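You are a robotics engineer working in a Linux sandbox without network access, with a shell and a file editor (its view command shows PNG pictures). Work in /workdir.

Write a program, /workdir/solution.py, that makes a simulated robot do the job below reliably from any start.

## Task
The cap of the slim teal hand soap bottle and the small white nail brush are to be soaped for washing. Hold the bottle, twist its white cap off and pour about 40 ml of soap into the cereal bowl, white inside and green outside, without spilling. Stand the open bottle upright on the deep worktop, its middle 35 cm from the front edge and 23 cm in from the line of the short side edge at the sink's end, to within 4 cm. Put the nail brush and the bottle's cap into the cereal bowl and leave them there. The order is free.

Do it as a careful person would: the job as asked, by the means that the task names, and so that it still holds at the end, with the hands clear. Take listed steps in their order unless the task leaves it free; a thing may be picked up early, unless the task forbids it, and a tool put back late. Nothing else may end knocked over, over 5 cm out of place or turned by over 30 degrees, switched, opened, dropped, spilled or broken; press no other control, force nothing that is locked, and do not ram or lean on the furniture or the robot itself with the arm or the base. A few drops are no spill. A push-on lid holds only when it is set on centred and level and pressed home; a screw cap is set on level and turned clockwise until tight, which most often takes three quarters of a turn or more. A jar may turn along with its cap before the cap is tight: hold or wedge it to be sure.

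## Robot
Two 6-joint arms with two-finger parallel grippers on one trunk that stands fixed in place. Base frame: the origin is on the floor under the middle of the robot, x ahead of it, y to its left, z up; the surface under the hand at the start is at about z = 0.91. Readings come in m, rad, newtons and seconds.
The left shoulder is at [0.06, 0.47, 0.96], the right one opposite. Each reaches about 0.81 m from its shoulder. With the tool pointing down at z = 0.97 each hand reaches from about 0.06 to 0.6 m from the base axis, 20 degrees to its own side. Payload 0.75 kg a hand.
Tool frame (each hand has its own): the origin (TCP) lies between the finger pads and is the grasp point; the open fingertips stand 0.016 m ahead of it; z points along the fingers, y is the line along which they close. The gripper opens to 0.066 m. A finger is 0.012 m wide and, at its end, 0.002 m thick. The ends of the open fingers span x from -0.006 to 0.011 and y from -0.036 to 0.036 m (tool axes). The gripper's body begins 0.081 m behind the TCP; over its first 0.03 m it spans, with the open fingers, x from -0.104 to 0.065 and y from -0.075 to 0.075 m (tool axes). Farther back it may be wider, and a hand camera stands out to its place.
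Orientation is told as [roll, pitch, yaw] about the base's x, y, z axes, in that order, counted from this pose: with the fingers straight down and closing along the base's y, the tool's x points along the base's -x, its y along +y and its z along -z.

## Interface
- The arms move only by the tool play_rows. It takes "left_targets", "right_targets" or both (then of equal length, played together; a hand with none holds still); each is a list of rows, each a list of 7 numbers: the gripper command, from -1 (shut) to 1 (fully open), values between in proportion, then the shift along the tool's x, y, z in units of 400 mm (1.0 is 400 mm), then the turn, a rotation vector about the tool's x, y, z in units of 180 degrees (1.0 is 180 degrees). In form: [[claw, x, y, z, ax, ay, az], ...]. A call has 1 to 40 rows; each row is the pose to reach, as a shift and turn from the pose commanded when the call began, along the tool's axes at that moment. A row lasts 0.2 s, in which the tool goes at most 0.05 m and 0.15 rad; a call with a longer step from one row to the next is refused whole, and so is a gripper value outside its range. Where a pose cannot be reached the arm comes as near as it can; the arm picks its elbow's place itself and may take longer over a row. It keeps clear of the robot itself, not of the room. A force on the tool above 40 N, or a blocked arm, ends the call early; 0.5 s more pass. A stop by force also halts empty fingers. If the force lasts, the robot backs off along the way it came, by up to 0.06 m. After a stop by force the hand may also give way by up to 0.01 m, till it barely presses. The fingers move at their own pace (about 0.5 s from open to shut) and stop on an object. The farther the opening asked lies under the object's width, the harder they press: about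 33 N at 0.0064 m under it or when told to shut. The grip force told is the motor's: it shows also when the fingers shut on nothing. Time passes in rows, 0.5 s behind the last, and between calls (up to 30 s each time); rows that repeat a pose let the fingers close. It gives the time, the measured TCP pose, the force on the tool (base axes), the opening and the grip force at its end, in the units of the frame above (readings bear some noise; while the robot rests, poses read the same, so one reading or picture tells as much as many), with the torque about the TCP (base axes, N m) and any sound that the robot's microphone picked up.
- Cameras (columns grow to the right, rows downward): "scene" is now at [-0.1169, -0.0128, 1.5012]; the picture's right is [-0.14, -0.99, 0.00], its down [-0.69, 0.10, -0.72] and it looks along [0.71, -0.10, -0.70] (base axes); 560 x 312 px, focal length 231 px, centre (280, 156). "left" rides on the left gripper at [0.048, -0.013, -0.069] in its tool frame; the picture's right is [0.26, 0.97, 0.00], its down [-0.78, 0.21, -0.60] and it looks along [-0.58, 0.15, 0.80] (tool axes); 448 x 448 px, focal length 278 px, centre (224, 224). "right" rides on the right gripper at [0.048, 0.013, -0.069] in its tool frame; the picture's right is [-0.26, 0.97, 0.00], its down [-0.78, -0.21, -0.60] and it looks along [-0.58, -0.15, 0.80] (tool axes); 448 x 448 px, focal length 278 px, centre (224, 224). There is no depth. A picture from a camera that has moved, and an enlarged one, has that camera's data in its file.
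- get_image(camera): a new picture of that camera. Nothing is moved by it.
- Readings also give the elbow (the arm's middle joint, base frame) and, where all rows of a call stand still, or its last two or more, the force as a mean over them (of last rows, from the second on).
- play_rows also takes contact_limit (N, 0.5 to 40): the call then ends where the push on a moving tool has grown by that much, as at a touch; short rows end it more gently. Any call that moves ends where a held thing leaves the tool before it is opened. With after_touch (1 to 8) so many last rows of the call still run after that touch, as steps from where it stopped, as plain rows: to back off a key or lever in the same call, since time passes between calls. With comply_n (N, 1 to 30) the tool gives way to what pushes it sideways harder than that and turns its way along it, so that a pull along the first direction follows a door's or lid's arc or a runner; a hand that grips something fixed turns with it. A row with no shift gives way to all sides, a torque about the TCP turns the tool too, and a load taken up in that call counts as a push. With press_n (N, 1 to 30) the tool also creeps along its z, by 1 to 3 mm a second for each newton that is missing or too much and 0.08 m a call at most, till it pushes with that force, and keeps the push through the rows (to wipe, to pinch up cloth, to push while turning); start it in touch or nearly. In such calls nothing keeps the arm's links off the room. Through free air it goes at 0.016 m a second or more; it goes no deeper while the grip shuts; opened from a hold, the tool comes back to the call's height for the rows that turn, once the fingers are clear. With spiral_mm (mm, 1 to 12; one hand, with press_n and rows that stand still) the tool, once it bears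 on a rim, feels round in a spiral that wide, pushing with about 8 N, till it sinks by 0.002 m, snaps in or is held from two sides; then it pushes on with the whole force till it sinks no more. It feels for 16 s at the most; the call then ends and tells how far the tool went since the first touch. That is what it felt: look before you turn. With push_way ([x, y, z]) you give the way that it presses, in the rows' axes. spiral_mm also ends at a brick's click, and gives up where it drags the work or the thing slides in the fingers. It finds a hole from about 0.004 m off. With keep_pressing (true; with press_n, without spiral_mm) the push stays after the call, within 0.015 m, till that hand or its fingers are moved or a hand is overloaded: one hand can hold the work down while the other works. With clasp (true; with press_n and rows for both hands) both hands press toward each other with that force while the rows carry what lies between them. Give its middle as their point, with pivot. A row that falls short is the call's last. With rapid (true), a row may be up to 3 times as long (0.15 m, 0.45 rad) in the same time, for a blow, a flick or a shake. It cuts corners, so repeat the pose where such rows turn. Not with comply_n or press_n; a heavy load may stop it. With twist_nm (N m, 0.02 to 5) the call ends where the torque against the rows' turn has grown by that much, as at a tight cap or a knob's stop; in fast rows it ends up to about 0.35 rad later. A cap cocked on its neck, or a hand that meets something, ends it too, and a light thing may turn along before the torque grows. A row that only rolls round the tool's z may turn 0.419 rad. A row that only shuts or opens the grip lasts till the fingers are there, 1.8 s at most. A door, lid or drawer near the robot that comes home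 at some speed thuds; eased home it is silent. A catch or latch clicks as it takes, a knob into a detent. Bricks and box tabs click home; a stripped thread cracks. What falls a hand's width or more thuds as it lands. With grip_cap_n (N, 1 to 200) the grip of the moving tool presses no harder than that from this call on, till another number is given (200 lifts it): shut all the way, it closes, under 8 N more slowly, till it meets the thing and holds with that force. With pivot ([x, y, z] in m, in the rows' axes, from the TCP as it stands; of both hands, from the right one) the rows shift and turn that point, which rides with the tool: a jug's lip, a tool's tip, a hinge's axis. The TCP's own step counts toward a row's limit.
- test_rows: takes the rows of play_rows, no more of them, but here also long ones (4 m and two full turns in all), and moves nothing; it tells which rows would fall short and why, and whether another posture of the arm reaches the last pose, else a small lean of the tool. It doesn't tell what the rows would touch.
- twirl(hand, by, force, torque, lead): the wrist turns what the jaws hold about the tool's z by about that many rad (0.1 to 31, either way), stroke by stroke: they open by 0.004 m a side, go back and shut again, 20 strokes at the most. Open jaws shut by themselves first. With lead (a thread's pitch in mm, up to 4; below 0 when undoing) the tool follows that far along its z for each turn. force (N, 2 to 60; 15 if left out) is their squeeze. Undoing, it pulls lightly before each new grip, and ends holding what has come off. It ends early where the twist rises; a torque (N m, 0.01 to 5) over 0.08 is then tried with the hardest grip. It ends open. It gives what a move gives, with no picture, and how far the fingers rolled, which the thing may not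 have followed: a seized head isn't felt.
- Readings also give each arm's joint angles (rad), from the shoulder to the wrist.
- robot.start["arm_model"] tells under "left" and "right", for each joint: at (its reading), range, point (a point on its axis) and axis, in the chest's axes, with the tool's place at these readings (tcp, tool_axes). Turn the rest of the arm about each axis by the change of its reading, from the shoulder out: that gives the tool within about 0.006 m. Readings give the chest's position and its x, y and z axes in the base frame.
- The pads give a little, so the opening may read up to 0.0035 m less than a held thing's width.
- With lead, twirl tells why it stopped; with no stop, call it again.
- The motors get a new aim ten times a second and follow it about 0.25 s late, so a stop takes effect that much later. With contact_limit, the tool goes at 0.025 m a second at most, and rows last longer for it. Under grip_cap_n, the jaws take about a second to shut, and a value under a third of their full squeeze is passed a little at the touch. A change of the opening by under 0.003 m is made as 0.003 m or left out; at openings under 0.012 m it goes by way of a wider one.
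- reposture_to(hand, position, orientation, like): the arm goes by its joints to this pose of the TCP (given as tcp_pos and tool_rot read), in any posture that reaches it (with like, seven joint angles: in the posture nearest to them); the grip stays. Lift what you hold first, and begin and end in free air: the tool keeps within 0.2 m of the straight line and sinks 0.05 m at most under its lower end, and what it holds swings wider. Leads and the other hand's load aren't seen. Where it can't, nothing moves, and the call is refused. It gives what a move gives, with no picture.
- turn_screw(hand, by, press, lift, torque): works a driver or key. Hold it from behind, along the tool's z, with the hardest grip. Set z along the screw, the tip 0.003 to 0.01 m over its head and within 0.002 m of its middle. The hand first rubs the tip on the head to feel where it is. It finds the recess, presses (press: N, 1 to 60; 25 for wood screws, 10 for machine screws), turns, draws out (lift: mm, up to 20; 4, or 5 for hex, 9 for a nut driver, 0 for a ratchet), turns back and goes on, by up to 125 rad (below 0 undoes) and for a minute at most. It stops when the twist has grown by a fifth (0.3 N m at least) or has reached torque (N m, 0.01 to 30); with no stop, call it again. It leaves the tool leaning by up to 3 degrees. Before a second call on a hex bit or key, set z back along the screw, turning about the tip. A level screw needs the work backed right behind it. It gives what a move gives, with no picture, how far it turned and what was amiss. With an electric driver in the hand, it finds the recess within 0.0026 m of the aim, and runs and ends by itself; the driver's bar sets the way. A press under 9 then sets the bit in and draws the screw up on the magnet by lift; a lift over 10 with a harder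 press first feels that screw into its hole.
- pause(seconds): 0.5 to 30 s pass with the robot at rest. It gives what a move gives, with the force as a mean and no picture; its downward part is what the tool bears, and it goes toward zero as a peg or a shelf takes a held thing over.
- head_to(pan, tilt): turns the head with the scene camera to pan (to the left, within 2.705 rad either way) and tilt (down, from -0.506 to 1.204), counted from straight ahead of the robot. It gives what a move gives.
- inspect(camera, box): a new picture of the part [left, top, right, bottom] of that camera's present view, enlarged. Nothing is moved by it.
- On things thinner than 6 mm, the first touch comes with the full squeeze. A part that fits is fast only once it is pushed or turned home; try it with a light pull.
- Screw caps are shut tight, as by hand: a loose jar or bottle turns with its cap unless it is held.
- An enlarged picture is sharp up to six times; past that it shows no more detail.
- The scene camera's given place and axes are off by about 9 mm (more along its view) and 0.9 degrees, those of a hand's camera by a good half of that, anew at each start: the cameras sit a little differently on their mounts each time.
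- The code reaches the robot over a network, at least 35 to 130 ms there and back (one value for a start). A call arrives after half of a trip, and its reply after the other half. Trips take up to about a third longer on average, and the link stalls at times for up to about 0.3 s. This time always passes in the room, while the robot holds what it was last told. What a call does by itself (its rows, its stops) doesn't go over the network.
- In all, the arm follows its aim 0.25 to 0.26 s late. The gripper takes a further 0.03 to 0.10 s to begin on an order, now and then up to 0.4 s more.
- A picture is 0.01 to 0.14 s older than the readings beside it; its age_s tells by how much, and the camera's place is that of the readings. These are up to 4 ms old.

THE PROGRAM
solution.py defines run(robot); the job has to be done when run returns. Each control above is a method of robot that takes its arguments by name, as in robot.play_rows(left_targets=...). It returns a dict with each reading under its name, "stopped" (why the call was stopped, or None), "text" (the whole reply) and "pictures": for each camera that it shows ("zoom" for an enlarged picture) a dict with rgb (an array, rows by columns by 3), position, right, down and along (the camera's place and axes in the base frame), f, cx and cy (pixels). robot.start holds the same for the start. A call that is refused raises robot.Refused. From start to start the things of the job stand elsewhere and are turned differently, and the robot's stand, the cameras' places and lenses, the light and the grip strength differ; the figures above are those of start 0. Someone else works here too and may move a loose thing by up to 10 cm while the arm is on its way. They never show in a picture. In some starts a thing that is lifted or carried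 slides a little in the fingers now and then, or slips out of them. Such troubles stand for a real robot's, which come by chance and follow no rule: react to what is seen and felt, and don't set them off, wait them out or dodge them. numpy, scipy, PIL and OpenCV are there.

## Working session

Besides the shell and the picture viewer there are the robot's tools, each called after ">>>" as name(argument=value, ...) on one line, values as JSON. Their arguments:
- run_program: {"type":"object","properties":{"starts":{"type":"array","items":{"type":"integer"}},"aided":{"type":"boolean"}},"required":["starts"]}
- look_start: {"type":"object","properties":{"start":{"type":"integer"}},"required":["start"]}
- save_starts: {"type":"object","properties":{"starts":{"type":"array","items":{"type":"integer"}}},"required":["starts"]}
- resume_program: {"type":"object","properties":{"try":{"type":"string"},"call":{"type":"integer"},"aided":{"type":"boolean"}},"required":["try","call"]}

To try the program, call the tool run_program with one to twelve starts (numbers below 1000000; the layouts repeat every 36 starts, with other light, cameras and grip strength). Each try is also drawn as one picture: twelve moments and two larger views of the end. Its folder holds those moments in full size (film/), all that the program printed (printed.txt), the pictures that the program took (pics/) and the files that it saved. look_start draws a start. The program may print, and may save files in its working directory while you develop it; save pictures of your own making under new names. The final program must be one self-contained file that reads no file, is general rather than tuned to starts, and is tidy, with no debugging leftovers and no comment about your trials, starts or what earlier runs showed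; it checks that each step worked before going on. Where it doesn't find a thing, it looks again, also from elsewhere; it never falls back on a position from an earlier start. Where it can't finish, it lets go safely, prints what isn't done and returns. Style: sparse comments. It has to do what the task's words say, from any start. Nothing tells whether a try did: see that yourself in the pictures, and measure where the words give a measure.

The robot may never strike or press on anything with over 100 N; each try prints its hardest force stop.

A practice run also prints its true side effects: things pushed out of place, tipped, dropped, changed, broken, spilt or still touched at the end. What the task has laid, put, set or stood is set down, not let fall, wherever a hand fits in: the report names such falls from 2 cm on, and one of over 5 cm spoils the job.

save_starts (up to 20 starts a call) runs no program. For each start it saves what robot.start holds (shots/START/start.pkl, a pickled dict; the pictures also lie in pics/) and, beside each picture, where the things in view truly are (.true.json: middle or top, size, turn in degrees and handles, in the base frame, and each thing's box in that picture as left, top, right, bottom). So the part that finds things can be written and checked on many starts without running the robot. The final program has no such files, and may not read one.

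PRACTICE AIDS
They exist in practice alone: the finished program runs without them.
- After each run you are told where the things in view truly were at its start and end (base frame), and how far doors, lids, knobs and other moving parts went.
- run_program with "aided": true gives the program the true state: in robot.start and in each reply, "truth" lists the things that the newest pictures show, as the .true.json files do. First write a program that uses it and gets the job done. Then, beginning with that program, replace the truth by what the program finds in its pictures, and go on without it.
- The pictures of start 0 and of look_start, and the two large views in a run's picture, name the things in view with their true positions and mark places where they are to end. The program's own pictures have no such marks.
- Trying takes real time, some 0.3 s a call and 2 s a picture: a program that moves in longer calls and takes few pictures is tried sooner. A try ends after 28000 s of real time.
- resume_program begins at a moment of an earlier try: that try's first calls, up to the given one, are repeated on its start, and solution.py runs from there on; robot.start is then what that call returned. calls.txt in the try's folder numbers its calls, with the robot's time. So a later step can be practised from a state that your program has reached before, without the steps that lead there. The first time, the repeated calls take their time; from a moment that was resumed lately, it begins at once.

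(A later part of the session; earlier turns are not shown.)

```bash
cd /workdir; cat src/g_room.py src/h_plan.py
```

```text
# ---------------------------------------------------------------- keeping clear

Way = namedtuple("Way", "score hand joints poses")
PARK = np.array([0.0, -0.5, 1.75, 0.0, 1.6, 0.0])
FOREARM_SHARES, FOREARM_RADII = np.array([0.0, 0.16, 0.33, 0.5, 0.7, 0.9]), [0.05, 0.055, 0.055, 0.04, 0.035, 0.035]
BOWL_SECTION = np.vstack([np.linspace((0, WALL_HEIGHT[0]), (WALL_RADIUS[0], WALL_HEIGHT[0]), 10),
                          np.column_stack([WALL_RADIUS + 0.001, WALL_HEIGHT])[::-3]])
CELL = 0.004


def hand_balls(hand, opening):
    """Balls (x, y, z, radius) that fill a hand, in its tool frame. The fingertips may pass closer than the rest."""
    finger = [(0.002, 0.001, 0.012, -0.006), (0.002, 0.002, -0.004, 0.002)]
    finger += [(k * x, y, z, r) for k in (-1, 1) for x, y, z, r in
               ((0.008, 0.006, -0.025, 0.008), (0.014, 0.012, -0.05, 0.014), (0.012, 0.02, -0.072, 0.018))]
    fingers = [(x, k * (opening / 2 + y), z, r) for k in (-1, 1) for x, y, z, r in finger]
    rail = [(x, y, -0.096, 0.019) for x in (-0.014, 0.014) for y in (-0.058, -0.02, 0.02, 0.058)]
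    camera = [(0.05, -0.013 * SIDE[hand], -0.078, 0.017)]
    motor = [(-0.055, 0, -0.115, 0.022), (-0.09, -0.008, -0.112, 0.025), (-0.09, 0.008, -0.112, 0.025)]
    return np.array(fingers + rail + camera + motor + [(0, 0, z, 0.035) for z in (-0.13, -0.165)])


def arm_balls(hand, q, opening, load=None):
    """Centres, for each row of joint angles, and radii of the balls of an arm and of what it holds."""
    elbow, wrist, tool = arm_points(hand, np.atleast_2d(q))
    own = hand_balls(hand, opening)
    if load:
        own = np.vstack([own, np.column_stack(load[0].balls_at(load[1]))])
    forearm = wrist[:, None] + FOREARM_SHARES[:, None] * (elbow - wrist)[:, None]
    return np.concatenate([tool.apply(own[:, :3]), forearm], 1), np.append(own[:, 3], FOREARM_RADII)


def ball_gap(balls, others):
    """For each row of balls, the least distance from the others."""
    centres, radii = balls
    gaps = cdist(centres.reshape(-1, 3), others[0].reshape(-1, 3)) - others[1]
    return (gaps.min(1).reshape(centres.shape[:-1]) - radii).min(-1)


def ease(margin, gap=1.0):
    """From 0 (won't do) to 1 (ample room for the joints and round the hand)."""
    return np.minimum(ramp(margin, 0.1, 0.35), ramp(gap, 0.004, 0.025))


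class Room:
    """What the arms have to keep clear of."""

    def __init__(self, arms, bowl, loose):
        self.arms, self.bowl, self.loose = arms, bowl, loose
        self.corner, self.layers = None, []

    def chart(self, view, corner):
        """Whatever isn't bare worktop or a thing of the job is clutter: low where the work is, taller around it."""
        self.corner = corner
        points = grid(corner - 0.1, corner + [0.8, 1.3, 0], CELL)
        x, y, _ = np.moveaxis(points - corner, -1, 0)
        known = [part for thing in self.loose if thing.pose for part in thing.parts_at(thing.pose) +
                 [thing.pose.apply(ring(thing.radius, thing.radius, 0))]]
        if self.bowl.pose:
            known.append(self.bowl.pose.apply(np.vstack([RIM, ring(0.07, 0.07, 0.01)])))
        free = np.maximum(view.bare, cv2.dilate(view.mask(known), np.ones((9, 9))) / np.float32(255))
        used = ndimage.binary_opening((view.read(free, points) < 0.5) & (x > 0.02) & (y > 0.02), np.ones((3, 3)))
        bulky = ndimage.binary_opening(used & (view.read(view.pale, points) < 0.3), np.ones((4, 4)))
        bulky |= ndimage.binary_erosion(ndimage.binary_fill_holes(used), np.ones((17, 17)))
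        heights = {0.05: bulky, 0.11: used & (y > WORK_WIDTH + 0.03), 0.27: used & (x > WORK_DEPTH + 0.04) | (x > 0.6)}
        self.layers = [(top, np.float32(ndimage.distance_transform_edt(~cells) * CELL))
                       for top, cells in heights.items() if cells.any()]
        self.bare = np.float32(ndimage.distance_transform_edt(~used & (x > 0) & (y > 0)) * CELL)

    def cells(self, image, points):
        return sample(image, (points - self.corner + 0.1)[..., 1::-1] / CELL)

    def load(self, hand):
        return next(((thing, thing.hold) for thing in self.loose if thing.hand == hand), None)

    def present(self, hand):
        arm = self.arms[hand]
        return arm_balls(hand, arm.aim, arm.width(), self.load(hand))

    def standing_things(self, but=None):
        return [thing for thing in self.loose if thing.pose and not thing.hand and thing is not but]

    def gap(self, balls, but=None):
        """For each row of balls, the least distance from the worktop and what stands on it."""
        points, radii = balls
        height = points[..., 2] - TABLE
        gaps = height
        for top, distance in self.layers:
            gaps = np.minimum(gaps, np.hypot(self.cells(distance, points), np.maximum(height - top, 0)))
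        if self.bowl.pose:
            section = np.stack([np.linalg.norm((points - self.bowl.pose.p)[..., :2], axis=-1), height], -1)
            gaps = np.minimum(gaps, cdist(section.reshape(-1, 2), BOWL_SECTION).min(1).reshape(gaps.shape))
        things = [ball_gap(balls, thing.balls_at(thing.pose)) for thing in self.standing_things(but)]
        return np.min([(gaps - radii).min(-1), *things], 0)

    def elbow_room(self, thing, places):
        """How far a thing at these places would stand from the other things of the job."""
        others = self.standing_things(thing) + [self.bowl]
        return np.min([np.linalg.norm((places - t.pose.p)[..., :2], axis=-1) - t.radius for t in others], 0) - thing.radius

    def rate(self, hand, poses, opening, but=None, load=None, spare=None):
        """The way through an array of tool poses, or None; spare(balls) may tell of one more gap."""
        tracks = [q for q in (track(hand, poses, bend) for bend in (1, -1)) if q is not None]
        if not tracks:
            return None
        q = max(tracks, key=lambda q: ease(joint_margin(q).min()) + 0.1 * (q[0, 4] * self.arms[hand].aim[4] > 0))
        balls = arm_balls(hand, q, opening, load)
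        score = float(ease(joint_margin(q).min(), min(self.gap(balls, but).min(), spare(balls).min() if spare else 1.0)))
        return Way(score, hand, q, poses) if score > 0 else None

    def best_way(self, hand, ends, likings, judge, opening, but=None):
        """The best of the ways that judge(end) finds for an array of tool poses, or None."""
        q = [solve_arm(hand, ends, bend) for bend in (1, -1)]
        q = np.where((joint_margin(q[0]) > joint_margin(q[1]))[:, None], *q)
        bounds = np.where(ease(joint_margin(q)) > 0, ease(joint_margin(q)) + likings, -np.inf)
        order = np.argsort(-bounds)[:np.isfinite(bounds).sum()]
        best, floor, judged = None, -np.inf, 0
        for batch in np.split(order, np.arange(300, len(order), 300)):
            if not len(batch) or bounds[batch[0]] <= floor or judged > 300:
                break
            room = ease(joint_margin(q[batch]), self.gap(arm_balls(hand, q[batch], opening), but))
            for bound, k in sorted(zip((room + likings[batch])[room > 0], batch[room > 0]), reverse=True):
                if bound > floor:
                    way, judged = judge(ends[k]), judged + 1
                    if way and way.score + likings[k] > floor:
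                        best = way._replace(score=way.score + likings[k])
                        floor = best.score + 0.02
        return best

    def route(self, hand, goal):
        """Postures between which the arm can go joint by joint to the goal, with its load kept fairly upright."""
        arm, load, other = self.arms[hand], self.load(hand), self.present(OTHER[hand])
        most_tilt = np.pi if not load or not isinstance(load[0], Bottle) else 1.0 if load[0].capped else 0.5

        def gap(q):
            balls = arm_balls(hand, q, max(arm.width(), arm.opening()), load)
            return min(self.gap(balls).min(), ball_gap(balls, other).min())

        def tilt(q):
            return np.arccos(np.clip((tool_at(hand, q) * load[1]).R[..., 2, 2], -1, 1)).max() if load else 0.0

        ends = [tool_at(hand, q) for q in (arm.aim, goal)]
        halfway = through(ends, 0.15, 0.7, WRIST)
        poses = [pose.shifted(up * UP + back * unit((SHOULDER[hand] - pose.p) * [1, 1, 0]))
                 for pose in ends + [halfway[k] for k in range(1, len(halfway.p) - 1)]
                 for up, back in ((0, 0), (0.05, 0), (0.11, 0), (0.18, 0), (0.03, 0.08), (0.11, 0.08), (0.2, 0.14))]
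        stops = [q for pose in poses for q in (solve_arm(hand, pose, 1), solve_arm(hand, pose, -1))]
        stops = np.array([arm.aim, goal, PARK] + [q for q in stops if joint_margin(q) > 0.09])
        gaps = [min(gap(arm.aim) - 0.003, 0.03), min(gap(goal) - 0.003, 0.03)] + [0.03] * (len(stops) - 2)
        tilts = [max(tilt(q) + 0.05, most_tilt) for q in stops[:2]] + [most_tilt] * (len(stops) - 2)
        usable = [0, 1] + [k for k in range(2, len(stops)) if tilt(stops[k]) < most_tilt and gap(stops[k]) > 0.03]
        queue, reached = [(0.0, [0])], set()
        while queue:
            cost, path = heapq.heappop(queue)
            k = path[-1]
            if k in reached:
                continue
            if k:
                line = joint_line(stops[path[-2]], stops[k], 0.04)
                if tilt(line) > max(tilts[path[-2]], tilts[k]) or gap(line) < min(gaps[path[-2]], gaps[k]):
                    continue
            if k == 1:
                return stops[path[1:]]
            reached.add(k)
            for j in set(usable) - reached:
                length = np.linalg.norm((stops[j] - stops[k]) * [1, 1, 0.7, 0.3, 0.4, 0.2])
                heapq.heappush(queue, (cost + 0.1 + length, path + [j]))
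        raise Trouble(f"no clear way for the {hand} arm")


# ---------------------------------------------------------------- ways of doing each step

LIFT = 0.04
POUR_TILTS = np.arange(0, 105, 7.5) * DEGREE
CAP_GRASP = Pose(CAP_SEAT.p + 0.0185 * UP, TOOL_DOWN)
CAP_OPENING, CAP_STROKE = 0.042, 0.8
BOWL_OPENING = 0.036


def lowered(thing, poses, floor):
    """The poses, raised or lowered till the thing rests on floor(level places, reach)."""
    centres, radii = thing.balls_at(poses)
    return poses.shifted((floor(centres, radii) + radii - centres[..., 2]).max(-1)[:, None] * UP)


def leaning(thing, hold, x, y, yaw, lean):
    """Poses of a held thing, tilted about the line along which the fingers close."""
    return standing(x, y, yaw) * Pose(np.zeros((len(x), 3)), turn(hold.R[1], lean))


def pouring(bowl, hold, style, tilts):
    """Tool poses that tip the bottle sideways with its lip over the bowl."""
    yaw, way, height, short = style
    R = turn(heading(yaw), way * tilts) @ turn(UP, yaw - bearing(hold.R[2]))
    over = RIM_HEIGHT + height + 0.165 * np.maximum(np.cos(tilts) - 0.12, 0)
    lips = bowl.p + 0.012 * heading(yaw - way * np.pi / 2) - short * heading(yaw) + over[:, None] * UP
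    return Pose(lips - R @ LIP, R) * hold.inv()


def blocked(eye, points, balls):
    """Which of the points the balls hide from the eye."""
    centres, radii = balls[0].reshape(-1, 3) - eye, np.resize(balls[1], balls[0].size // 3)
    rays = (points - eye) / np.linalg.norm(points - eye, axis=1)[:, None]
    return (np.sum(centres ** 2, 1) - (rays @ centres.T) ** 2 < (np.abs(radii) + 0.006) ** 2).any(1)


class Planner:
    """Finds, for each step, the way that leaves most room. Each method gives a Way or None."""

    def __init__(self, room, eyes):
        self.room, self.eyes = room, eyes

    def on_worktop(self, hand, thing, tool):
        """In along the fingers to a thing that stands on the worktop and up with it, or the same backward."""
        poses = through([tool.backed(thing.back), tool, tool.shifted(LIFT * UP)])
        return self.room.rate(hand, poses, thing.opening, but=thing)

    def picks(self, thing, pose, hand, options):
        """The (way, grasp) pairs for taking the thing at that pose, best first."""
        found = []
        for grasp in options:
            tool = pose * grasp.tool
            if np.linalg.norm(tool.apply(WRIST) - SHOULDER[hand]) < UPPER_ARM + FOREARM:
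                way = self.on_worktop(hand, thing, tool)
                if way:
                    found.append((way._replace(score=way.score + grasp.liking), grasp))
        return sorted(found, key=lambda pair: -pair[0].score)

    def set_down(self, hand, thing, hold, places, likings):
        k, yaw, lean = choices(range(len(places)), np.arange(24) * np.pi / 12, thing.leans)
        k = k.astype(int)
        poses = lowered(thing, leaning(thing, hold, *places[k, :2].T, yaw, lean), lambda centres, radii: TABLE)
        return self.room.best_way(hand, poses * hold.inv(), likings[k] - 0.5 * np.abs(lean),
                                  lambda tool: self.on_worktop(hand, thing, tool), thing.opening, thing)

    def to_goal(self, hand, bottle, hold):
        offsets = np.vstack([np.zeros(3), ring(0.01, 0.01, 0, n=8), ring(0.02, 0.02, 0, n=8)])
        places = self.room.corner + GOAL_FROM_CORNER + offsets
        free = (self.room.elbow_room(bottle, places) > 0.008) & (self.room.cells(self.room.bare, places) > 0.035)
        if free.any():
            return self.set_down(hand, bottle, hold, places[free], -35 * np.linalg.norm(offsets[free], axis=1))

    def aside(self, hand, thing, hold, takers):
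        """Sets a thing down where one of the takers, (hand, grasps) pairs, can pick it up."""
        room = self.room
        places = grid(room.corner + 0.06, room.corner + [0.4, 0.5, 0], 0.035).reshape(-1, 3)
        places = places[(room.cells(room.bare, places) > thing.radius + 0.025) & (room.elbow_room(thing, places) > 0.03)]
        if not len(places):
            return None
        likings = 4 * np.minimum(room.elbow_room(thing, places) - 0.11, 0)
        likings -= 0.3 * np.linalg.norm(places - room.arms[hand].aimed().p, axis=1)
        if not isinstance(thing, Bottle):
            likings += 4 * np.minimum(np.linalg.norm(places - room.corner - GOAL_FROM_CORNER, axis=1) - 0.16, 0)
        k, yaw, lean = choices(range(len(places)), np.arange(16) * np.pi / 8, thing.leans)
        k = k.astype(int)
        upright = standing(*places[k, :2].T, yaw)
        reach = [joint_margin(solve_arm(taker, upright * grasp.tool, 1 - 2 * side))
                 for taker, options in takers for grasp in options for side in (0, 1)]
        likings = likings[k] - 0.5 * np.abs(lean) - np.where(np.max(reach, 0) > 0.12, 0, np.inf)
        poses = lowered(thing, leaning(thing, hold, *places[k, :2].T, yaw, lean), lambda centres, radii: TABLE)

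        def judge(tool):
            way, left = self.on_worktop(hand, thing, tool), self.left_at(thing, tool * hold)
            onward = way and [pick[0].score for taker, options in takers for pick in self.picks(thing, left, taker, options)]
            return way._replace(score=min(way.score, max(onward))) if onward else None

        return room.best_way(hand, poses * hold.inv(), likings, judge, thing.opening, thing)

    @staticmethod
    def left_at(thing, pose):
        """Where a thing that is let go at that pose comes to stand."""
        return standing(*pose.apply(thing.middle)[:2], pose.yaw())

    def into_bowl(self, hand, thing, hold):
        room, bowl = self.room, self.room.bowl.pose
        spots = bowl.apply(np.vstack([np.zeros(3), ring(0.012, 0.012, 0, n=6), ring(0.025, 0.025, 0, n=8),
                                      ring(0.04, 0.04, 0, n=10)]))
        k, yaw, lean, roll = choices(range(len(spots)), np.arange(16) * np.pi / 8, np.arange(-3, 4) / 4, (0, -0.3, 0.3))
        poses = leaning(thing, hold, *spots[k.astype(int), :2].T, yaw, lean)
        poses = poses * Pose(np.zeros((len(k), 3)), turn(hold.R[2], roll)) * Pose(-thing.middle)

        def floor(centres, radii):
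            out = np.linalg.norm((centres - bowl.p)[..., :2], axis=-1) + 0.6 * radii
            return TABLE + np.interp(out, WALL_RADIUS, WALL_HEIGHT) + 0.002

        poses = lowered(thing, poses, floor)
        likings = -0.3 * np.abs(lean) - 0.5 * np.abs(roll)
        for other in room.loose:
            if other.sunk_at is not None and other is not thing:
                likings += 25 * np.minimum(ball_gap(thing.balls_at(poses), other.balls_at(other.sunk_at)) - 0.004, 0)
        k, spare = choices(range(len(k)), (0.0, 0.007, 0.014, 0.021))
        poses = poses[k.astype(int)].shifted(spare[:, None] * UP)
        fall = poses.apply(thing.middle)[:, 2] - thing.middle[2] - TABLE - WALL_HEIGHT[0]
        likings = likings[k.astype(int)] - 25 * np.maximum(fall - 0.006, 0) - np.where(fall > 0.04, np.inf, 0)
        rise = (RIM_HEIGHT + 0.01) * UP
        return room.best_way(hand, poses * hold.inv(), likings, lambda tool: room.rate(
            hand, through([tool.shifted(rise), tool], 0.012), BOWL_OPENING, thing), BOWL_OPENING, thing)

    def pour(self, hand, bottle, hold):
        """The way's poses are the style that pouring takes; those that leave the puddle in view come first."""
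        room, bowl, eye, best = self.room, self.room.bowl.pose, self.eyes.whole.pose.p, None
        puddle = bowl.apply(ring(0.043, 0.043, 0.019))
        puddle = puddle[(puddle - bowl.p) @ unit((bowl.p - eye) * [1, 1, 0]) > -0.012]
        for height, short, swing, way in product((0.055, 0.07, 0.09), (0.0, 0.012, 0.024), np.arange(-7, 8) * 0.15, (1, -1)):
            liking = -8 * (height - 0.07) - 14 * (short - 0.012) - 0.1 * abs(swing)
            if best and best.score > 1 + liking:
                continue
            style = bearing(bowl.p - SHOULDER[hand]) + swing, way, height, short
            found = room.rate(hand, pouring(bowl, hold, style, POUR_TILTS), 0.03, bottle, (bottle, hold))
            if found:
                hidden = blocked(eye, puddle, arm_balls(hand, found.joints[10:13], 0.03, (bottle, hold)))
                score = found.score + liking - 0.7 * ramp(hidden.mean(), 0.1, 0.7)
                if not best or score > best.score:
                    best = found._replace(score=score, poses=style)
        return best

    def on_cap(self, hand, bottle_pose, holder_balls):
        """Down on the cap and through a stroke; the way's poses are the seat halfway through the stroke."""
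        best = None
        for roll in np.arange(12) * np.pi / 6:
            seat = bottle_pose * CAP_GRASP * Pose(np.zeros(3), turn(UP, roll))
            if seat.R[:, 0] @ (holder_balls[0][0, -6] - seat.p) > -0.1:
                continue
            a, b = [seat * Pose(np.zeros(3), turn(UP, angle)) for angle in (CAP_STROKE, -CAP_STROKE)]
            way = self.room.rate(hand, through([seat.backed(0.06), seat, a, seat, b, b.backed(0.05)], 0.03, 0.25),
                                 CAP_OPENING, spare=lambda balls: ball_gap(balls, holder_balls) + 0.016)
            if way and (not best or way.score > best.score):
                best = way._replace(poses=seat)
        return best

    def uncap(self, hand, bottle, hold):
        """Holds the bottle out to the other hand; the way's poses are that hand's way."""
        room, other = self.room, OTHER[hand]
        x, y, lift, swing, tilt = choices(room.corner[0] + np.arange(0.05, 0.26, 0.05), np.arange(-0.15, 0.21, 0.05),
                                          (0.04, 0.07, 0.11), np.arange(-0.75, 0.8, 0.25), (0.0, 0.2, 0.4, 0.6))
        y = -SIDE[hand] * y
        yaw = np.arctan2(y - SHOULDER[hand][1], x - SHOULDER[hand][0]) + swing - bearing(hold.R[2])
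        axis = np.cross(UP, hold.R[2])
        poses = standing(x, y, yaw, lift + 0.087) * Pose(np.zeros((len(x), 3)), turn(unit(axis), tilt)) * Pose(-0.087 * UP)
        reach = SHOULDER[other] - poses.apply(CAP_GRASP.apply(WRIST))
        likings = -0.4 * tilt - 2 * lift - 0.3 * np.abs(swing) - 5 * np.maximum(room.corner[1] + 0.06 - y, 0)
        likings -= np.where(np.linalg.norm(reach, axis=1) < 0.59, 0, np.inf)

        def judge(tool):
            way = room.rate(hand, through([tool, tool]), 0.03, bottle, (bottle, hold))
            partner = way and self.on_cap(other, tool * hold, arm_balls(hand, way.joints[0], 0.03))
            return partner and way._replace(score=min(way.score, partner.score), poses=partner)

        return room.best_way(hand, poses * hold.inv(), likings, judge, 0.03, bottle)

    def out_of_way(self, hand):
        """A posture that holds the bottle upright at the arm's own side."""
        thing, hold = self.room.load(hand)
        swing, reach, lift = choices((0.0, 0.25, 0.5, 0.75), (0.42, 0.5), (0.1, 0.16, 0.24))
        yaw = -SIDE[hand] * swing
        poses = standing(SHOULDER[hand][0] + reach * np.cos(yaw), SHOULDER[hand][1] + reach * np.sin(yaw),
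                         yaw - bearing(hold.R[2]), lift)
        way = self.room.best_way(hand, poses * hold.inv(), -swing - lift, lambda tool: self.room.rate(
            hand, through([tool, tool]), 0.03, thing, (thing, hold), lambda b: self.room.gap(b) - 0.01), 0.03)
        return way.joints[0] if way else self.room.arms[hand].aim

    def viewpoint(self, hand, point, yaw):
        """Aims the hand's camera at a point from above, looking about along yaw."""
        swing, down, distance = choices(np.arange(-1.2, 1.3, 0.3), (0.5, 0.7, 0.9), (0.26, 0.32, 0.4))
        R = np.array([tool_axes(yaw + s, d + 0.64) for s, d in zip(swing, down)])
        ends = Pose(point - R @ np.array([0.048, 0, -0.069]) - distance[:, None] * (R @ np.array([-0.58, 0, 0.81])), R)
        room, likings = self.room, -0.5 * np.abs(swing) - 0.3 * np.abs(down - 0.7) - distance
        return room.best_way(hand, ends, likings, lambda tool: room.rate(
            hand, through([tool, tool]), FULL_OPENING, None, room.load(hand), lambda b: room.gap(b) - 0.02), FULL_OPENING)
```

```bash
cd /workdir; cat src/i_job.py
```

```text
# ---------------------------------------------------------------- the job

SIGHTS = np.array([PARK, [0.15, -0.35, 1.85, 0.9, 0.9, -0.6], [0.3, -0.45, 1.95, 0.0, 0.45, 1.2],
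                   [0.2, -0.3, 2.2, -0.9, -0.6, 0.8], [0.0, -0.5, 2.3, 0.0, -0.5, -0.5]])
HEAD_POSES = ((0.0, 0.75), (-0.3, 0.85), (0.25, 0.65))
LEAST_WIDTH = 0.014
ML_PER_DEGREE = 10.0


class Spout:
    """Tips the held bottle with its lip over the bowl."""

    def __init__(self, body, bottle, bowl, style):
        self.body, self.bottle, self.bowl, self.style = body, bottle, bowl, style
        self.tilt = 0.0

    def poses(self, tilts):
        return pouring(self.bowl, self.bottle.hold, self.style, tilts)

    def tip(self, tilt, step=0.04):
        hand, arm = self.bottle.hand, self.body.arms[self.bottle.hand]
        tilts = np.linspace(self.tilt, tilt, int(abs(tilt - self.tilt) / step) + 2)[1:]
        back = self.poses(np.linspace(tilt, 0, 8))
        self.tilt, arm.way_out = tilt, [back[k] for k in range(1, 8) if tilt > 0]
        self.body.play(hand, solve_arm(hand, self.poses(tilts), arm.aim[4]))


class Job:
    def __init__(self, robot):
        self.body = Body(robot)
        self.arms, self.eyes = self.body.arms, Eyes(self.body)
        self.bowl, self.bottle, self.cap, self.brush = Bowl(), Bottle(), Cap(), Brush()
        self.room = Room(self.arms, self.bowl, [self.bottle, self.cap, self.brush])
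        self.plan = Planner(self.room, self.eyes)
        self.ready, self.poured, self.flow_tilt = False, 0.0, 60 * DEGREE

    # ------------------------------------------------------------ getting about

    def go(self, hand, q):
        if np.abs(q - self.arms[hand].aim).max() > 1e-3 or not self.arms[hand].in_step:
            self.body.follow(hand, self.room.route(hand, q), 0.05 if self.bottle.hand == hand else 0.08)

    def park(self, *hands):
        for hand in hands:
            self.go(hand, self.plan.out_of_way(hand) if self.bottle.hand == hand else PARK)

    def leave(self, hand):
        """Backs out of a tight place."""
        arm = self.arms[hand]
        poses, arm.way_out = arm.way_out, []
        if poses:
            self.body.move(hand, *poses, step=0.015)

    # ------------------------------------------------------------ looking

    def clear_for(self, view, thing):
        """The pixels that neither the robot nor the other things of the job take up."""
        others = [t for t in self.room.standing_things(thing) + [self.bowl] if t is not thing and t.pose
                  and view.shows(t.pose.apply(t.middle), -view.size[0] / 3)]
        covered = cv2.dilate(view.mask([part for t in others for part in t.parts_at(t.pose)]), np.ones((3, 3)))
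        return view.clear * (covered == 0)

    def spot(self, view, thing, near, reach):
        """The thing's pose in this view, within reach of a place, or None."""
        score, pose = search(view, self.clear_for(view, thing), thing, near, reach, 0.004, thing.yaws)
        pose, share = fit_standing(view, thing, pose)
        return pose if score * share > 0.3 and thing.plausible(view, pose) else None

    def respot(self, view, thing):
        """The same for a thing that should still stand as it did, of which less need show."""
        clear, reach = self.clear_for(view, thing), 0.004 if thing is self.bottle else 0.016
        score, pose = search(view, clear, thing, thing.pose.p, reach, 0.004, [thing.pose.yaw()])
        pose, share = fit_standing(view, thing, pose, thing.pose)
        return pose if score * share > 0.15 and span(pose.p, thing.pose.p) < 0.02 and thing.plausible(view, pose) else None

    def spot_from_head(self, thing, near, reach=0.04):
        return self.spot(self.eyes.zoom(near + thing.middle, 0.42), thing, near, reach)

    def scan(self, view, thing):
        """Tries the likeliest places of the work area that this view shows."""
        clear, corner = self.clear_for(view, thing), self.room.corner
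        tiles = grid(corner + 0.06, corner + [WORK_DEPTH - 0.05, WORK_WIDTH, 0], 0.125).reshape(-1, 3)
        found = [search(view, clear, thing, tile, 0.064, 0.008, thing.yaws) for tile in tiles]
        found = sorted((f for f in found if f[0] > 0.2 and thing.plausible(view, f[1])), key=lambda f: -f[0])
        for _, rough in found[:4]:
            pose = self.spot(view, thing, rough.p, 0.04) if view.close else self.spot_from_head(thing, rough.p)
            if pose:
                return pose

    def scan_from_head(self, thing):
        return self.scan(self.eyes.zoom(self.room.corner + [0.25, 0.3, 0.03], 0.95), thing)

    def look_from_hand(self, hand, point, yaw=None):
        way = self.plan.viewpoint(hand, point, bearing(point - SHOULDER[hand]) if yaw is None else yaw)
        if way:
            self.park(OTHER[hand])
            self.go(hand, way.joints[0])
            return self.eyes.look(hand)

    def sightings(self, thing):
        """Where it was; all over the worktop; with the arms out of the way; from the hands."""
        if thing.pose:
            yield self.spot_from_head(thing, thing.pose.p)
        yield self.scan_from_head(thing)
        if self.ready:
            self.park(*HANDS)
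            yield self.scan_from_head(thing)
            for hand, y in product(HANDS, (0.15, 0.4)):
                view = not self.room.load(hand) and self.look_from_hand(hand, self.room.corner + [0.22, y, 0.03])
                yield view and self.scan(view, thing)

    def find(self, thing):
        pose = next((pose for pose in self.sightings(thing) if pose), None)
        if not pose:
            raise Trouble(f"the {thing.name} can't be seen")
        thing.seen_at(pose)

    def glance(self, *things):
        """Follows things that may have been moved; one that doesn't show is taken to be hidden."""
        for thing in things:
            pose = (thing.pose and self.spot_from_head(thing, thing.pose.p)) or self.scan_from_head(thing)
            if pose:
                thing.seen_at(pose)

    def confirm(self, thing, hand, found_at):
        """Makes sure that a thing stands as it did. From so near, a hand judges the bottle's distance badly."""
        pose = thing is not self.bottle and self.respot(self.eyes.look(hand), thing)
        if pose:
            return thing.seen_at(pose)
        pose = self.spot_from_head(thing, thing.pose.p, 0.08)
        if pose and min(span(pose.p, found_at), span(pose.p, thing.pose.p)) < 0.008:
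            return
        if pose or thing is not self.bottle or not self.respot(self.eyes.look(hand), thing):
            raise Trouble(f"the {thing.name} isn't where it was")

    def follow_rim(self, view):
        """Refits the bowl, of which much may be hidden; tells whether it still stands there."""
        pose, share = fit_standing(view, self.bowl, self.bowl.pose)
        if share > 0.3:
            self.bowl.pose = pose
        return share > 0.3

    # ------------------------------------------------------------ getting ready

    def survey(self):
        for hand in HANDS:
            self.body.reposture(hand, PARK)
        for pan, tilt in HEAD_POSES:
            corner = find_corner(self.eyes.face(pan, tilt))
            if corner is not None:
                break
        else:
            raise Trouble("the worktop's corner can't be seen")
        self.room.corner = corner
        self.glance(self.bowl, self.bottle, self.brush)
        self.room.chart(self.eyes.whole, corner)

    def calibrate(self, hand):
        """Finds the joints' offsets and the camera's place from pictures of the room."""
        arm, shots = self.arms[hand], []
        for q in SIGHTS:
            self.go(hand, q)
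            shots.append((arm.joints() - arm.zero, self.eyes.raw(hand)))
            if len(shots) == 1:
                tool = arm.reading()
        zero, turned = fit_joint_zeros(hand, shots)
        arm.aim, arm.zero = arm.aim + zero - arm.zero, zero
        self.eyes.mount[hand] = Pose(fit_mount([view for _, view in shots], tool), turned)

    def align_head(self):
        """Shifts the head's camera so that it sees the bowl where the hands see it."""
        shifts = []
        for hand in HANDS:
            view = self.bowl.pose and self.look_from_hand(hand, self.bowl.pose.p + RIM_HEIGHT * UP)
            pose = view and self.spot(view, self.bowl, self.bowl.pose.p, 0.025)
            if pose and span(pose.p, self.bowl.pose.p) < 0.025:
                shifts.append(pose.p - self.bowl.pose.p)
        shift = np.sum(shifts, 0) / (len(shifts) + 0.4) * np.ones(3)
        self.eyes.shift_head(shift)
        for thing in (self.bowl, self.bottle, self.brush):
            thing.pose = thing.pose and thing.pose.shifted(shift)
        self.room.chart(self.eyes.whole, self.room.corner + shift)

    def prepare(self):
        self.survey()
        for hand in HANDS:
            self.calibrate(hand)
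            self.park(hand)
        self.align_head()
        self.ready = True

    # ------------------------------------------------------------ picking and placing

    def pick(self, thing, hand, options):
        body, arm, found_at = self.body, self.arms[hand], thing.pose.p
        self.park(OTHER[hand])
        picks = self.plan.picks(thing, thing.pose, hand, options)
        if picks and thing is self.bottle:
            view = self.look_from_hand(hand, thing.pose.apply(thing.middle), bearing(picks[0][0].poses.R[0, :, 2]))
            thing.seen_at(view and self.spot(view, thing, thing.pose.p, 0.04) or thing.pose)
            picks = self.plan.picks(thing, thing.pose, hand, options)
        if not picks:
            raise Trouble(f"the {hand} hand has no way to take the {thing.name}")
        way, grasp = picks[0]
        body.set_grip(hand, thing.opening)
        self.go(hand, way.joints[0])
        arm.way_out = [way.poses[0]]
        body.settle(hand, 0.003)
        for back in (0.04, 0.0):
            self.confirm(thing, hand, found_at)
            tool = thing.pose * grasp.tool
            body.move(hand, tool.backed(back + 0.03), tool.backed(back))
            body.settle(hand)
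        if not LEAST_WIDTH < body.set_grip(hand, 0.0) < 0.04:
            raise Trouble(f"the fingers didn't shut well on the {thing.name}")
        thing.hand, thing.hold, thing.held_by = hand, grasp.hold, grasp.kind
        arm.way_out = [tool.shifted(LIFT * UP)]
        self.leave(hand)
        self.check_hold(thing)

    def check_hold(self, thing):
        if self.arms[thing.hand].width() < LEAST_WIDTH:
            raise Trouble(f"the {thing.name} has slipped out")

    def put_down(self, thing, way):
        """Lowers a thing till the worktop holds the arm back, and lets go."""
        body, hand, arm = self.body, thing.hand, self.arms[thing.hand]
        tool = way.poses[-1].shifted(-LIFT * UP)
        self.park(OTHER[hand])
        self.go(hand, way.joints[-1])
        self.check_hold(thing)
        arm.way_out = [way.poses[-1]]
        body.move(hand, tool.shifted(0.028 * UP))
        body.settle(hand)
        for depth in (0.007, 0.013, 0.019, 0.025):
            body.move(hand, tool.shifted(-depth * UP), step=0.004)
            if (arm.pose().p - arm.aimed().p)[2] > 0.0035:
                break
        self.check_hold(thing)
        thing.pose, thing.hand = self.plan.left_at(thing, tool * thing.hold), None
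        arm.way_out = [tool.shifted((0.01 - depth) * UP), way.poses[0]]
        body.set_grip(hand, thing.opening)
        self.leave(hand)

    def takers(self, thing, finish, options, hands=HANDS):
        """For each hand, the grasps with which it can finish, as {(hand, kind): score}."""
        ways = {(hand, kind): finish(hand, thing, grasp.hold)
                for hand in hands for kind, grasp in {g.kind: g for g in options}.items()}
        return {key: way.score for key, way in ways.items() if way}

    def set_aside(self, thing, finish, options):
        """Puts a held thing down where the hand that can best finish with it can take it."""
        scores = self.takers(thing, finish, options)
        for slack in (0.25, 2.0):
            takers = [(hand, [g for g in options if scores.get((hand, g.kind), -9) > max(scores.values(), default=0) - slack])
                      for hand in HANDS]
            way = self.plan.aside(thing.hand, thing, thing.hold, takers if scores else [(thing.hand, thing.grasps)])
            if way:
                return self.put_down(thing, way)
        raise Trouble(f"there is no place to put the {thing.name} down")

    def fetch(self, thing, finish, options):
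        """Gets the thing into a hand that can finish with it, by way of the worktop if need be; gives that way."""
        for relays in range(3):
            if not thing.hand:
                self.find(thing)
            scores = self.takers(thing, finish, options)
            if not scores:
                raise Trouble(f"no hand has a way to finish with the {thing.name}")
            enough = min(max(scores.values()) - 0.3, 0.1) - relays
            if not thing.hand:
                self.pick(thing, *self.choose_pick(thing, {key for key in scores if scores[key] > enough}, scores))
            way = any(thing.held_by == g.kind for g in options) or thing is self.cap
            way = way and finish(thing.hand, thing, thing.hold)
            if way and way.score > enough:
                return way
            self.set_aside(thing, finish, options)
        raise Trouble(f"the {thing.name} can't be brought where it has to go")

    def choose_pick(self, thing, finishing, scores):
        """A free hand and its grasps: such as can finish, or else any that lift the thing."""
        picks = [pick for hand in HANDS if not self.room.load(hand)
                 for pick in self.plan.picks(thing, thing.pose, hand, thing.grasps)]
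        if not picks:
            raise Trouble(f"no hand has a way to take the {thing.name}")

        def worth(pick):
            way, key = pick[0], (pick[0].hand, pick[1].kind)
            return min(way.score, 0.6) * 2 + (1 + 0.5 * scores[key] if key in finishing else 0) + 0.1 * way.score

        way, grasp = max(picks, key=worth)
        direct = (way.hand, grasp.kind) in finishing
        return way.hand, [g for g in thing.grasps if not direct or (way.hand, g.kind) in finishing]

    # ------------------------------------------------------------ the cap

    def reach_cap(self, hand, seat):
        """Brings the open fingers down to the cap by sight; gives the tool's pose there in the holder's frame."""
        body = self.body
        self.arms[hand].way_out = [seat.backed(0.06)]
        for reach, back in ((0.025, 0.025), (0.005, 0.01)):
            body.settle(hand)
            shift, share = fit_cap(self.eyes.look(hand), seat * CAP_GRASP.inv() * CAP_SEAT, reach)
            if share < 0.4:
                raise Trouble("the cap can't be seen on the bottle")
            seat = seat.shifted(shift)
            body.move(hand, seat.backed(back + 0.015), seat.backed(back), step=0.008)
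        return self.arms[OTHER[hand]].pose().inv() * seat

    def twist_off(self, hand, seat_in_holder):
        body, arm, holder = self.body, self.arms[hand], self.arms[OTHER[hand]]

        def rolled(angle, back=0.0):
            return (seat * Pose(np.zeros(3), turn(UP, angle))).backed(back)

        def apart():
            return (holder.pose().p - arm.pose().p) @ seat.R[:, 2]

        for stroke in range(8):
            seat = (holder.pose() * seat_in_holder).backed(min(0.001 * stroke, 0.003))
            body.move(hand, rolled(CAP_STROKE), step=0.005, angle=0.14)
            arm.way_out = [rolled(CAP_STROKE, 0.06)]
            body.settle(hand)
            if not 0.021 < body.set_grip(hand, 0.0) < 0.03:
                raise Trouble("the fingers didn't shut well on the cap")
            body.move(hand, rolled(-CAP_STROKE, 0.001), angle=0.12)
            arm.way_out = [rolled(-CAP_STROKE, 0.06)]
            if stroke >= 2:
                before = apart()
                body.move(hand, rolled(-CAP_STROKE, 0.024), step=0.006)
                if apart() - before > 0.012:
                    return
                body.move(hand, rolled(-CAP_STROKE))
            body.set_grip(hand, CAP_OPENING)
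        raise Trouble("the cap doesn't come off")

    def uncap(self):
        body, bottle = self.body, self.bottle
        if not bottle.hand:
            self.find(self.bowl)
        self.fetch(bottle, self.plan.pour, POURING_GRASPS)
        holder, hand = bottle.hand, OTHER[bottle.hand]
        way = self.plan.uncap(holder, bottle, bottle.hold)
        if not way:
            raise Trouble("there is no room to unscrew the cap")
        self.park(hand)
        self.go(holder, way.joints[0])
        body.settle(holder)
        body.hold_still(holder)
        self.check_hold(bottle)
        body.set_grip(hand, 0.054)
        self.go(hand, way.poses.joints[0])
        self.twist_off(hand, self.reach_cap(hand, way.poses.poses))
        if self.arms[hand].width() < LEAST_WIDTH:
            raise Trouble("the fingers slid off the cap")
        bottle.lose_cap()
        self.cap.hand, self.cap.hold = hand, CAP_GRASP.inv() * CAP_SEAT
        self.leave(hand)

    # ------------------------------------------------------------ the soap

    def gauge(self):
        """The millilitres in the bowl, or None where the arms hide the puddle."""
        view = self.eyes.zoom(self.bowl.pose.p + 0.04 * UP, 0.3)
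        if not self.follow_rim(view):
            raise Trouble("the bowl isn't where it was")
        bottle = self.arms[self.bottle.hand].pose() * self.bottle.hold if self.bottle.hand else self.bottle.pose
        hidden = cv2.dilate(view.mask(self.bottle.parts_at(bottle)), np.ones((25, 25))) > 0
        return soap_in_bowl(view, self.bowl.pose, hidden)

    def watch(self, spout):
        """The millilitres in the bowl while the bottle hangs over it."""
        self.check_hold(self.bottle)
        ml = self.gauge()
        if ml is None or span(self.bowl.pose.p, spout.bowl.p) > 0.02:
            raise Trouble("the puddle can't be watched")
        return ml

    def trickle(self, spout):
        """Tips on until the dose is on its way or the soap hangs at the lip; gives the tilt up to which it ran."""
        ran_at, levels = spout.tilt, [self.poured] * 2
        while spout.tilt < POUR_TILTS[-1]:
            ml = self.watch(spout)
            if ml > self.poured + 0.5 or ml < 2:
                self.poured, ran_at = ml, spout.tilt
            falling = 0.6 * max(ml - levels[-2], 0)
            if ml + falling > DOSE_ML - 1.5 or spout.tilt > ran_at + 1.6 * DEGREE:
                break
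            levels.append(ml)
            spout.tip(spout.tilt + DEGREE * (1.5 if ml < 0.5 else np.clip((DOSE_ML - ml) / 40, 0.3, 0.8)))
        return ran_at

    def pour(self):
        body, bottle = self.body, self.bottle
        self.park(*sorted(HANDS, key=lambda h: bottle.hand == h))
        self.find(self.bowl)
        way = self.fetch(bottle, self.plan.pour, POURING_GRASPS)
        self.park(OTHER[bottle.hand])
        self.go(bottle.hand, way.joints[0])
        spout = Spout(body, bottle, self.bowl.pose, way.poses)
        spout.tip(45 * DEGREE, 0.08)
        body.settle(bottle.hand, 0.003)
        self.poured = self.watch(spout)
        for _ in range(6):
            if self.poured > DOSE_ML - 3:
                break
            spout.tip(self.flow_tilt - 4 * DEGREE, 0.06)
            spout.tip(self.flow_tilt, 0.02)
            ran_at = self.trickle(spout)
            spout.tip(spout.tilt - 16 * DEGREE, 0.1)
            body.call("pause", seconds=2.0)
            self.poured = self.watch(spout)
            ahead = (DOSE_ML - self.poured) / ML_PER_DEGREE - (0.7 if ran_at > self.flow_tilt else 0.0)
            self.flow_tilt = min(ran_at + np.clip(ahead, 0.0, 1.0) * DEGREE, POUR_TILTS[-1])
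        spout.tip(0.0, 0.08)
        body.call("pause", seconds=1.5)
        if self.poured < DOSE_ML - 5:
            raise Trouble("too little soap comes out")

    # ------------------------------------------------------------ putting things in their places

    def goal(self):
        return self.room.corner + GOAL_FROM_CORNER

    def goal_crowded(self):
        """Whether the bottle at its place would hem in a thing that has yet to be taken."""
        return any(span(thing.pose.p, self.goal()) < 0.15 for thing in self.room.standing_things(self.bottle))

    def stand_bottle(self):
        bottle = self.bottle
        self.glance(self.bowl, *self.room.standing_things(bottle))
        way = bottle.hand and not self.goal_crowded() and self.plan.to_goal(bottle.hand, bottle, bottle.hold)
        if bottle.hand and not (way and way.score > 0.1):
            return self.set_aside(bottle, self.plan.to_goal, BODY_GRASPS)
        self.put_down(bottle, way or self.fetch(bottle, self.plan.to_goal, BODY_GRASPS))
        self.park(*HANDS)
        self.find(bottle)

    def sink(self, thing):
        """Lays a thing in the bowl."""
        body = self.body
        self.glance(self.bowl, *self.room.standing_things(thing))
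        way = self.fetch(thing, self.plan.into_bowl, thing.grasps)
        hand, planned = thing.hand, self.bowl.pose.p
        self.park(OTHER[hand])
        self.go(hand, way.joints[0])
        body.settle(hand)
        self.check_hold(thing)
        if not self.follow_rim(self.eyes.look(hand)) and not self.follow_rim(self.eyes.zoom(planned + 0.04 * UP, 0.3)):
            raise Trouble("the bowl isn't where it was")
        poses = way.poses.shifted(self.bowl.pose.p - planned)
        self.arms[hand].way_out = [poses[0]]
        body.move(hand, poses[0], poses[-1].shifted(0.012 * UP))
        body.settle(hand, 0.002, 2)
        body.move(hand, poses[-1], step=0.005)
        self.check_hold(thing)
        thing.sunk_at, thing.hand, thing.pose = poses[-1] * thing.hold, None, None
        body.set_grip(hand, BOWL_OPENING)
        self.leave(hand)

    # ------------------------------------------------------------ the order of things

    def bottle_placed(self):
        bottle = self.bottle
        return not bottle.capped and not bottle.hand and bottle.pose and span(bottle.pose.p, self.goal()) < 0.032

    def undone(self):
        """What is left to do, most pressing first, as (words, step) pairs."""
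        bottle, cap, brush = self.bottle, self.cap, self.brush
        steps = [("looking round", not self.ready, self.prepare),
                 ("unscrewing the cap", bottle.capped, self.uncap),
                 ("pouring the soap", self.poured < DOSE_ML - 5, self.pour)]
        left = [(words, step) for words, due, step in steps if due]
        last = [("standing the bottle in its place", bottle, self.stand_bottle),
                ("putting the cap in the bowl", cap, lambda: self.sink(cap)),
                ("putting the nail brush in the bowl", brush, lambda: self.sink(brush))]
        last = [entry for entry in last if not (self.bottle_placed() if entry[1] is bottle else entry[1].sunk_at)]
        last.sort(key=lambda entry: (not entry[1].hand, entry[1] is bottle and self.ready and self.goal_crowded()))
        return left, [(words, step) for words, _, step in last]

    def recover(self):
        """Lets go of what isn't properly held and backs both hands out."""
        for hand in sorted(HANDS, key=lambda h: self.bottle.hand == h):
            arm, load = self.arms[hand], self.room.load(hand)
            if load and arm.width() < LEAST_WIDTH:
                load[0].hand, load[0].pose = None, self.plan.left_at(load[0], arm.pose() * load[1])
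            if not self.room.load(hand) and arm.opening() < BOWL_OPENING:
                self.body.set_grip(hand, 0.054)
            if not arm.in_step:
                self.body.reposture(hand, arm.joints())
            self.leave(hand)

    def run(self):
        failures = Counter()
        for _ in range(40):
            first, last = self.undone()
            steps = [step for step in first[:1] or last if failures[step[0]] < 5]
            if not steps:
                break
            words, step = min(steps, key=lambda step: failures[step[0]] // 2)
            try:
                self.recover()
                step()
            except Trouble as trouble:
                failures[words] += 1
                print(f"Trouble in {words}: {trouble}")
        self.recover()
        self.park(*HANDS)
        for words, _ in sum(self.undone(), []):
            print("Not done:", words)


def run(robot):
    Job(robot).run()
```

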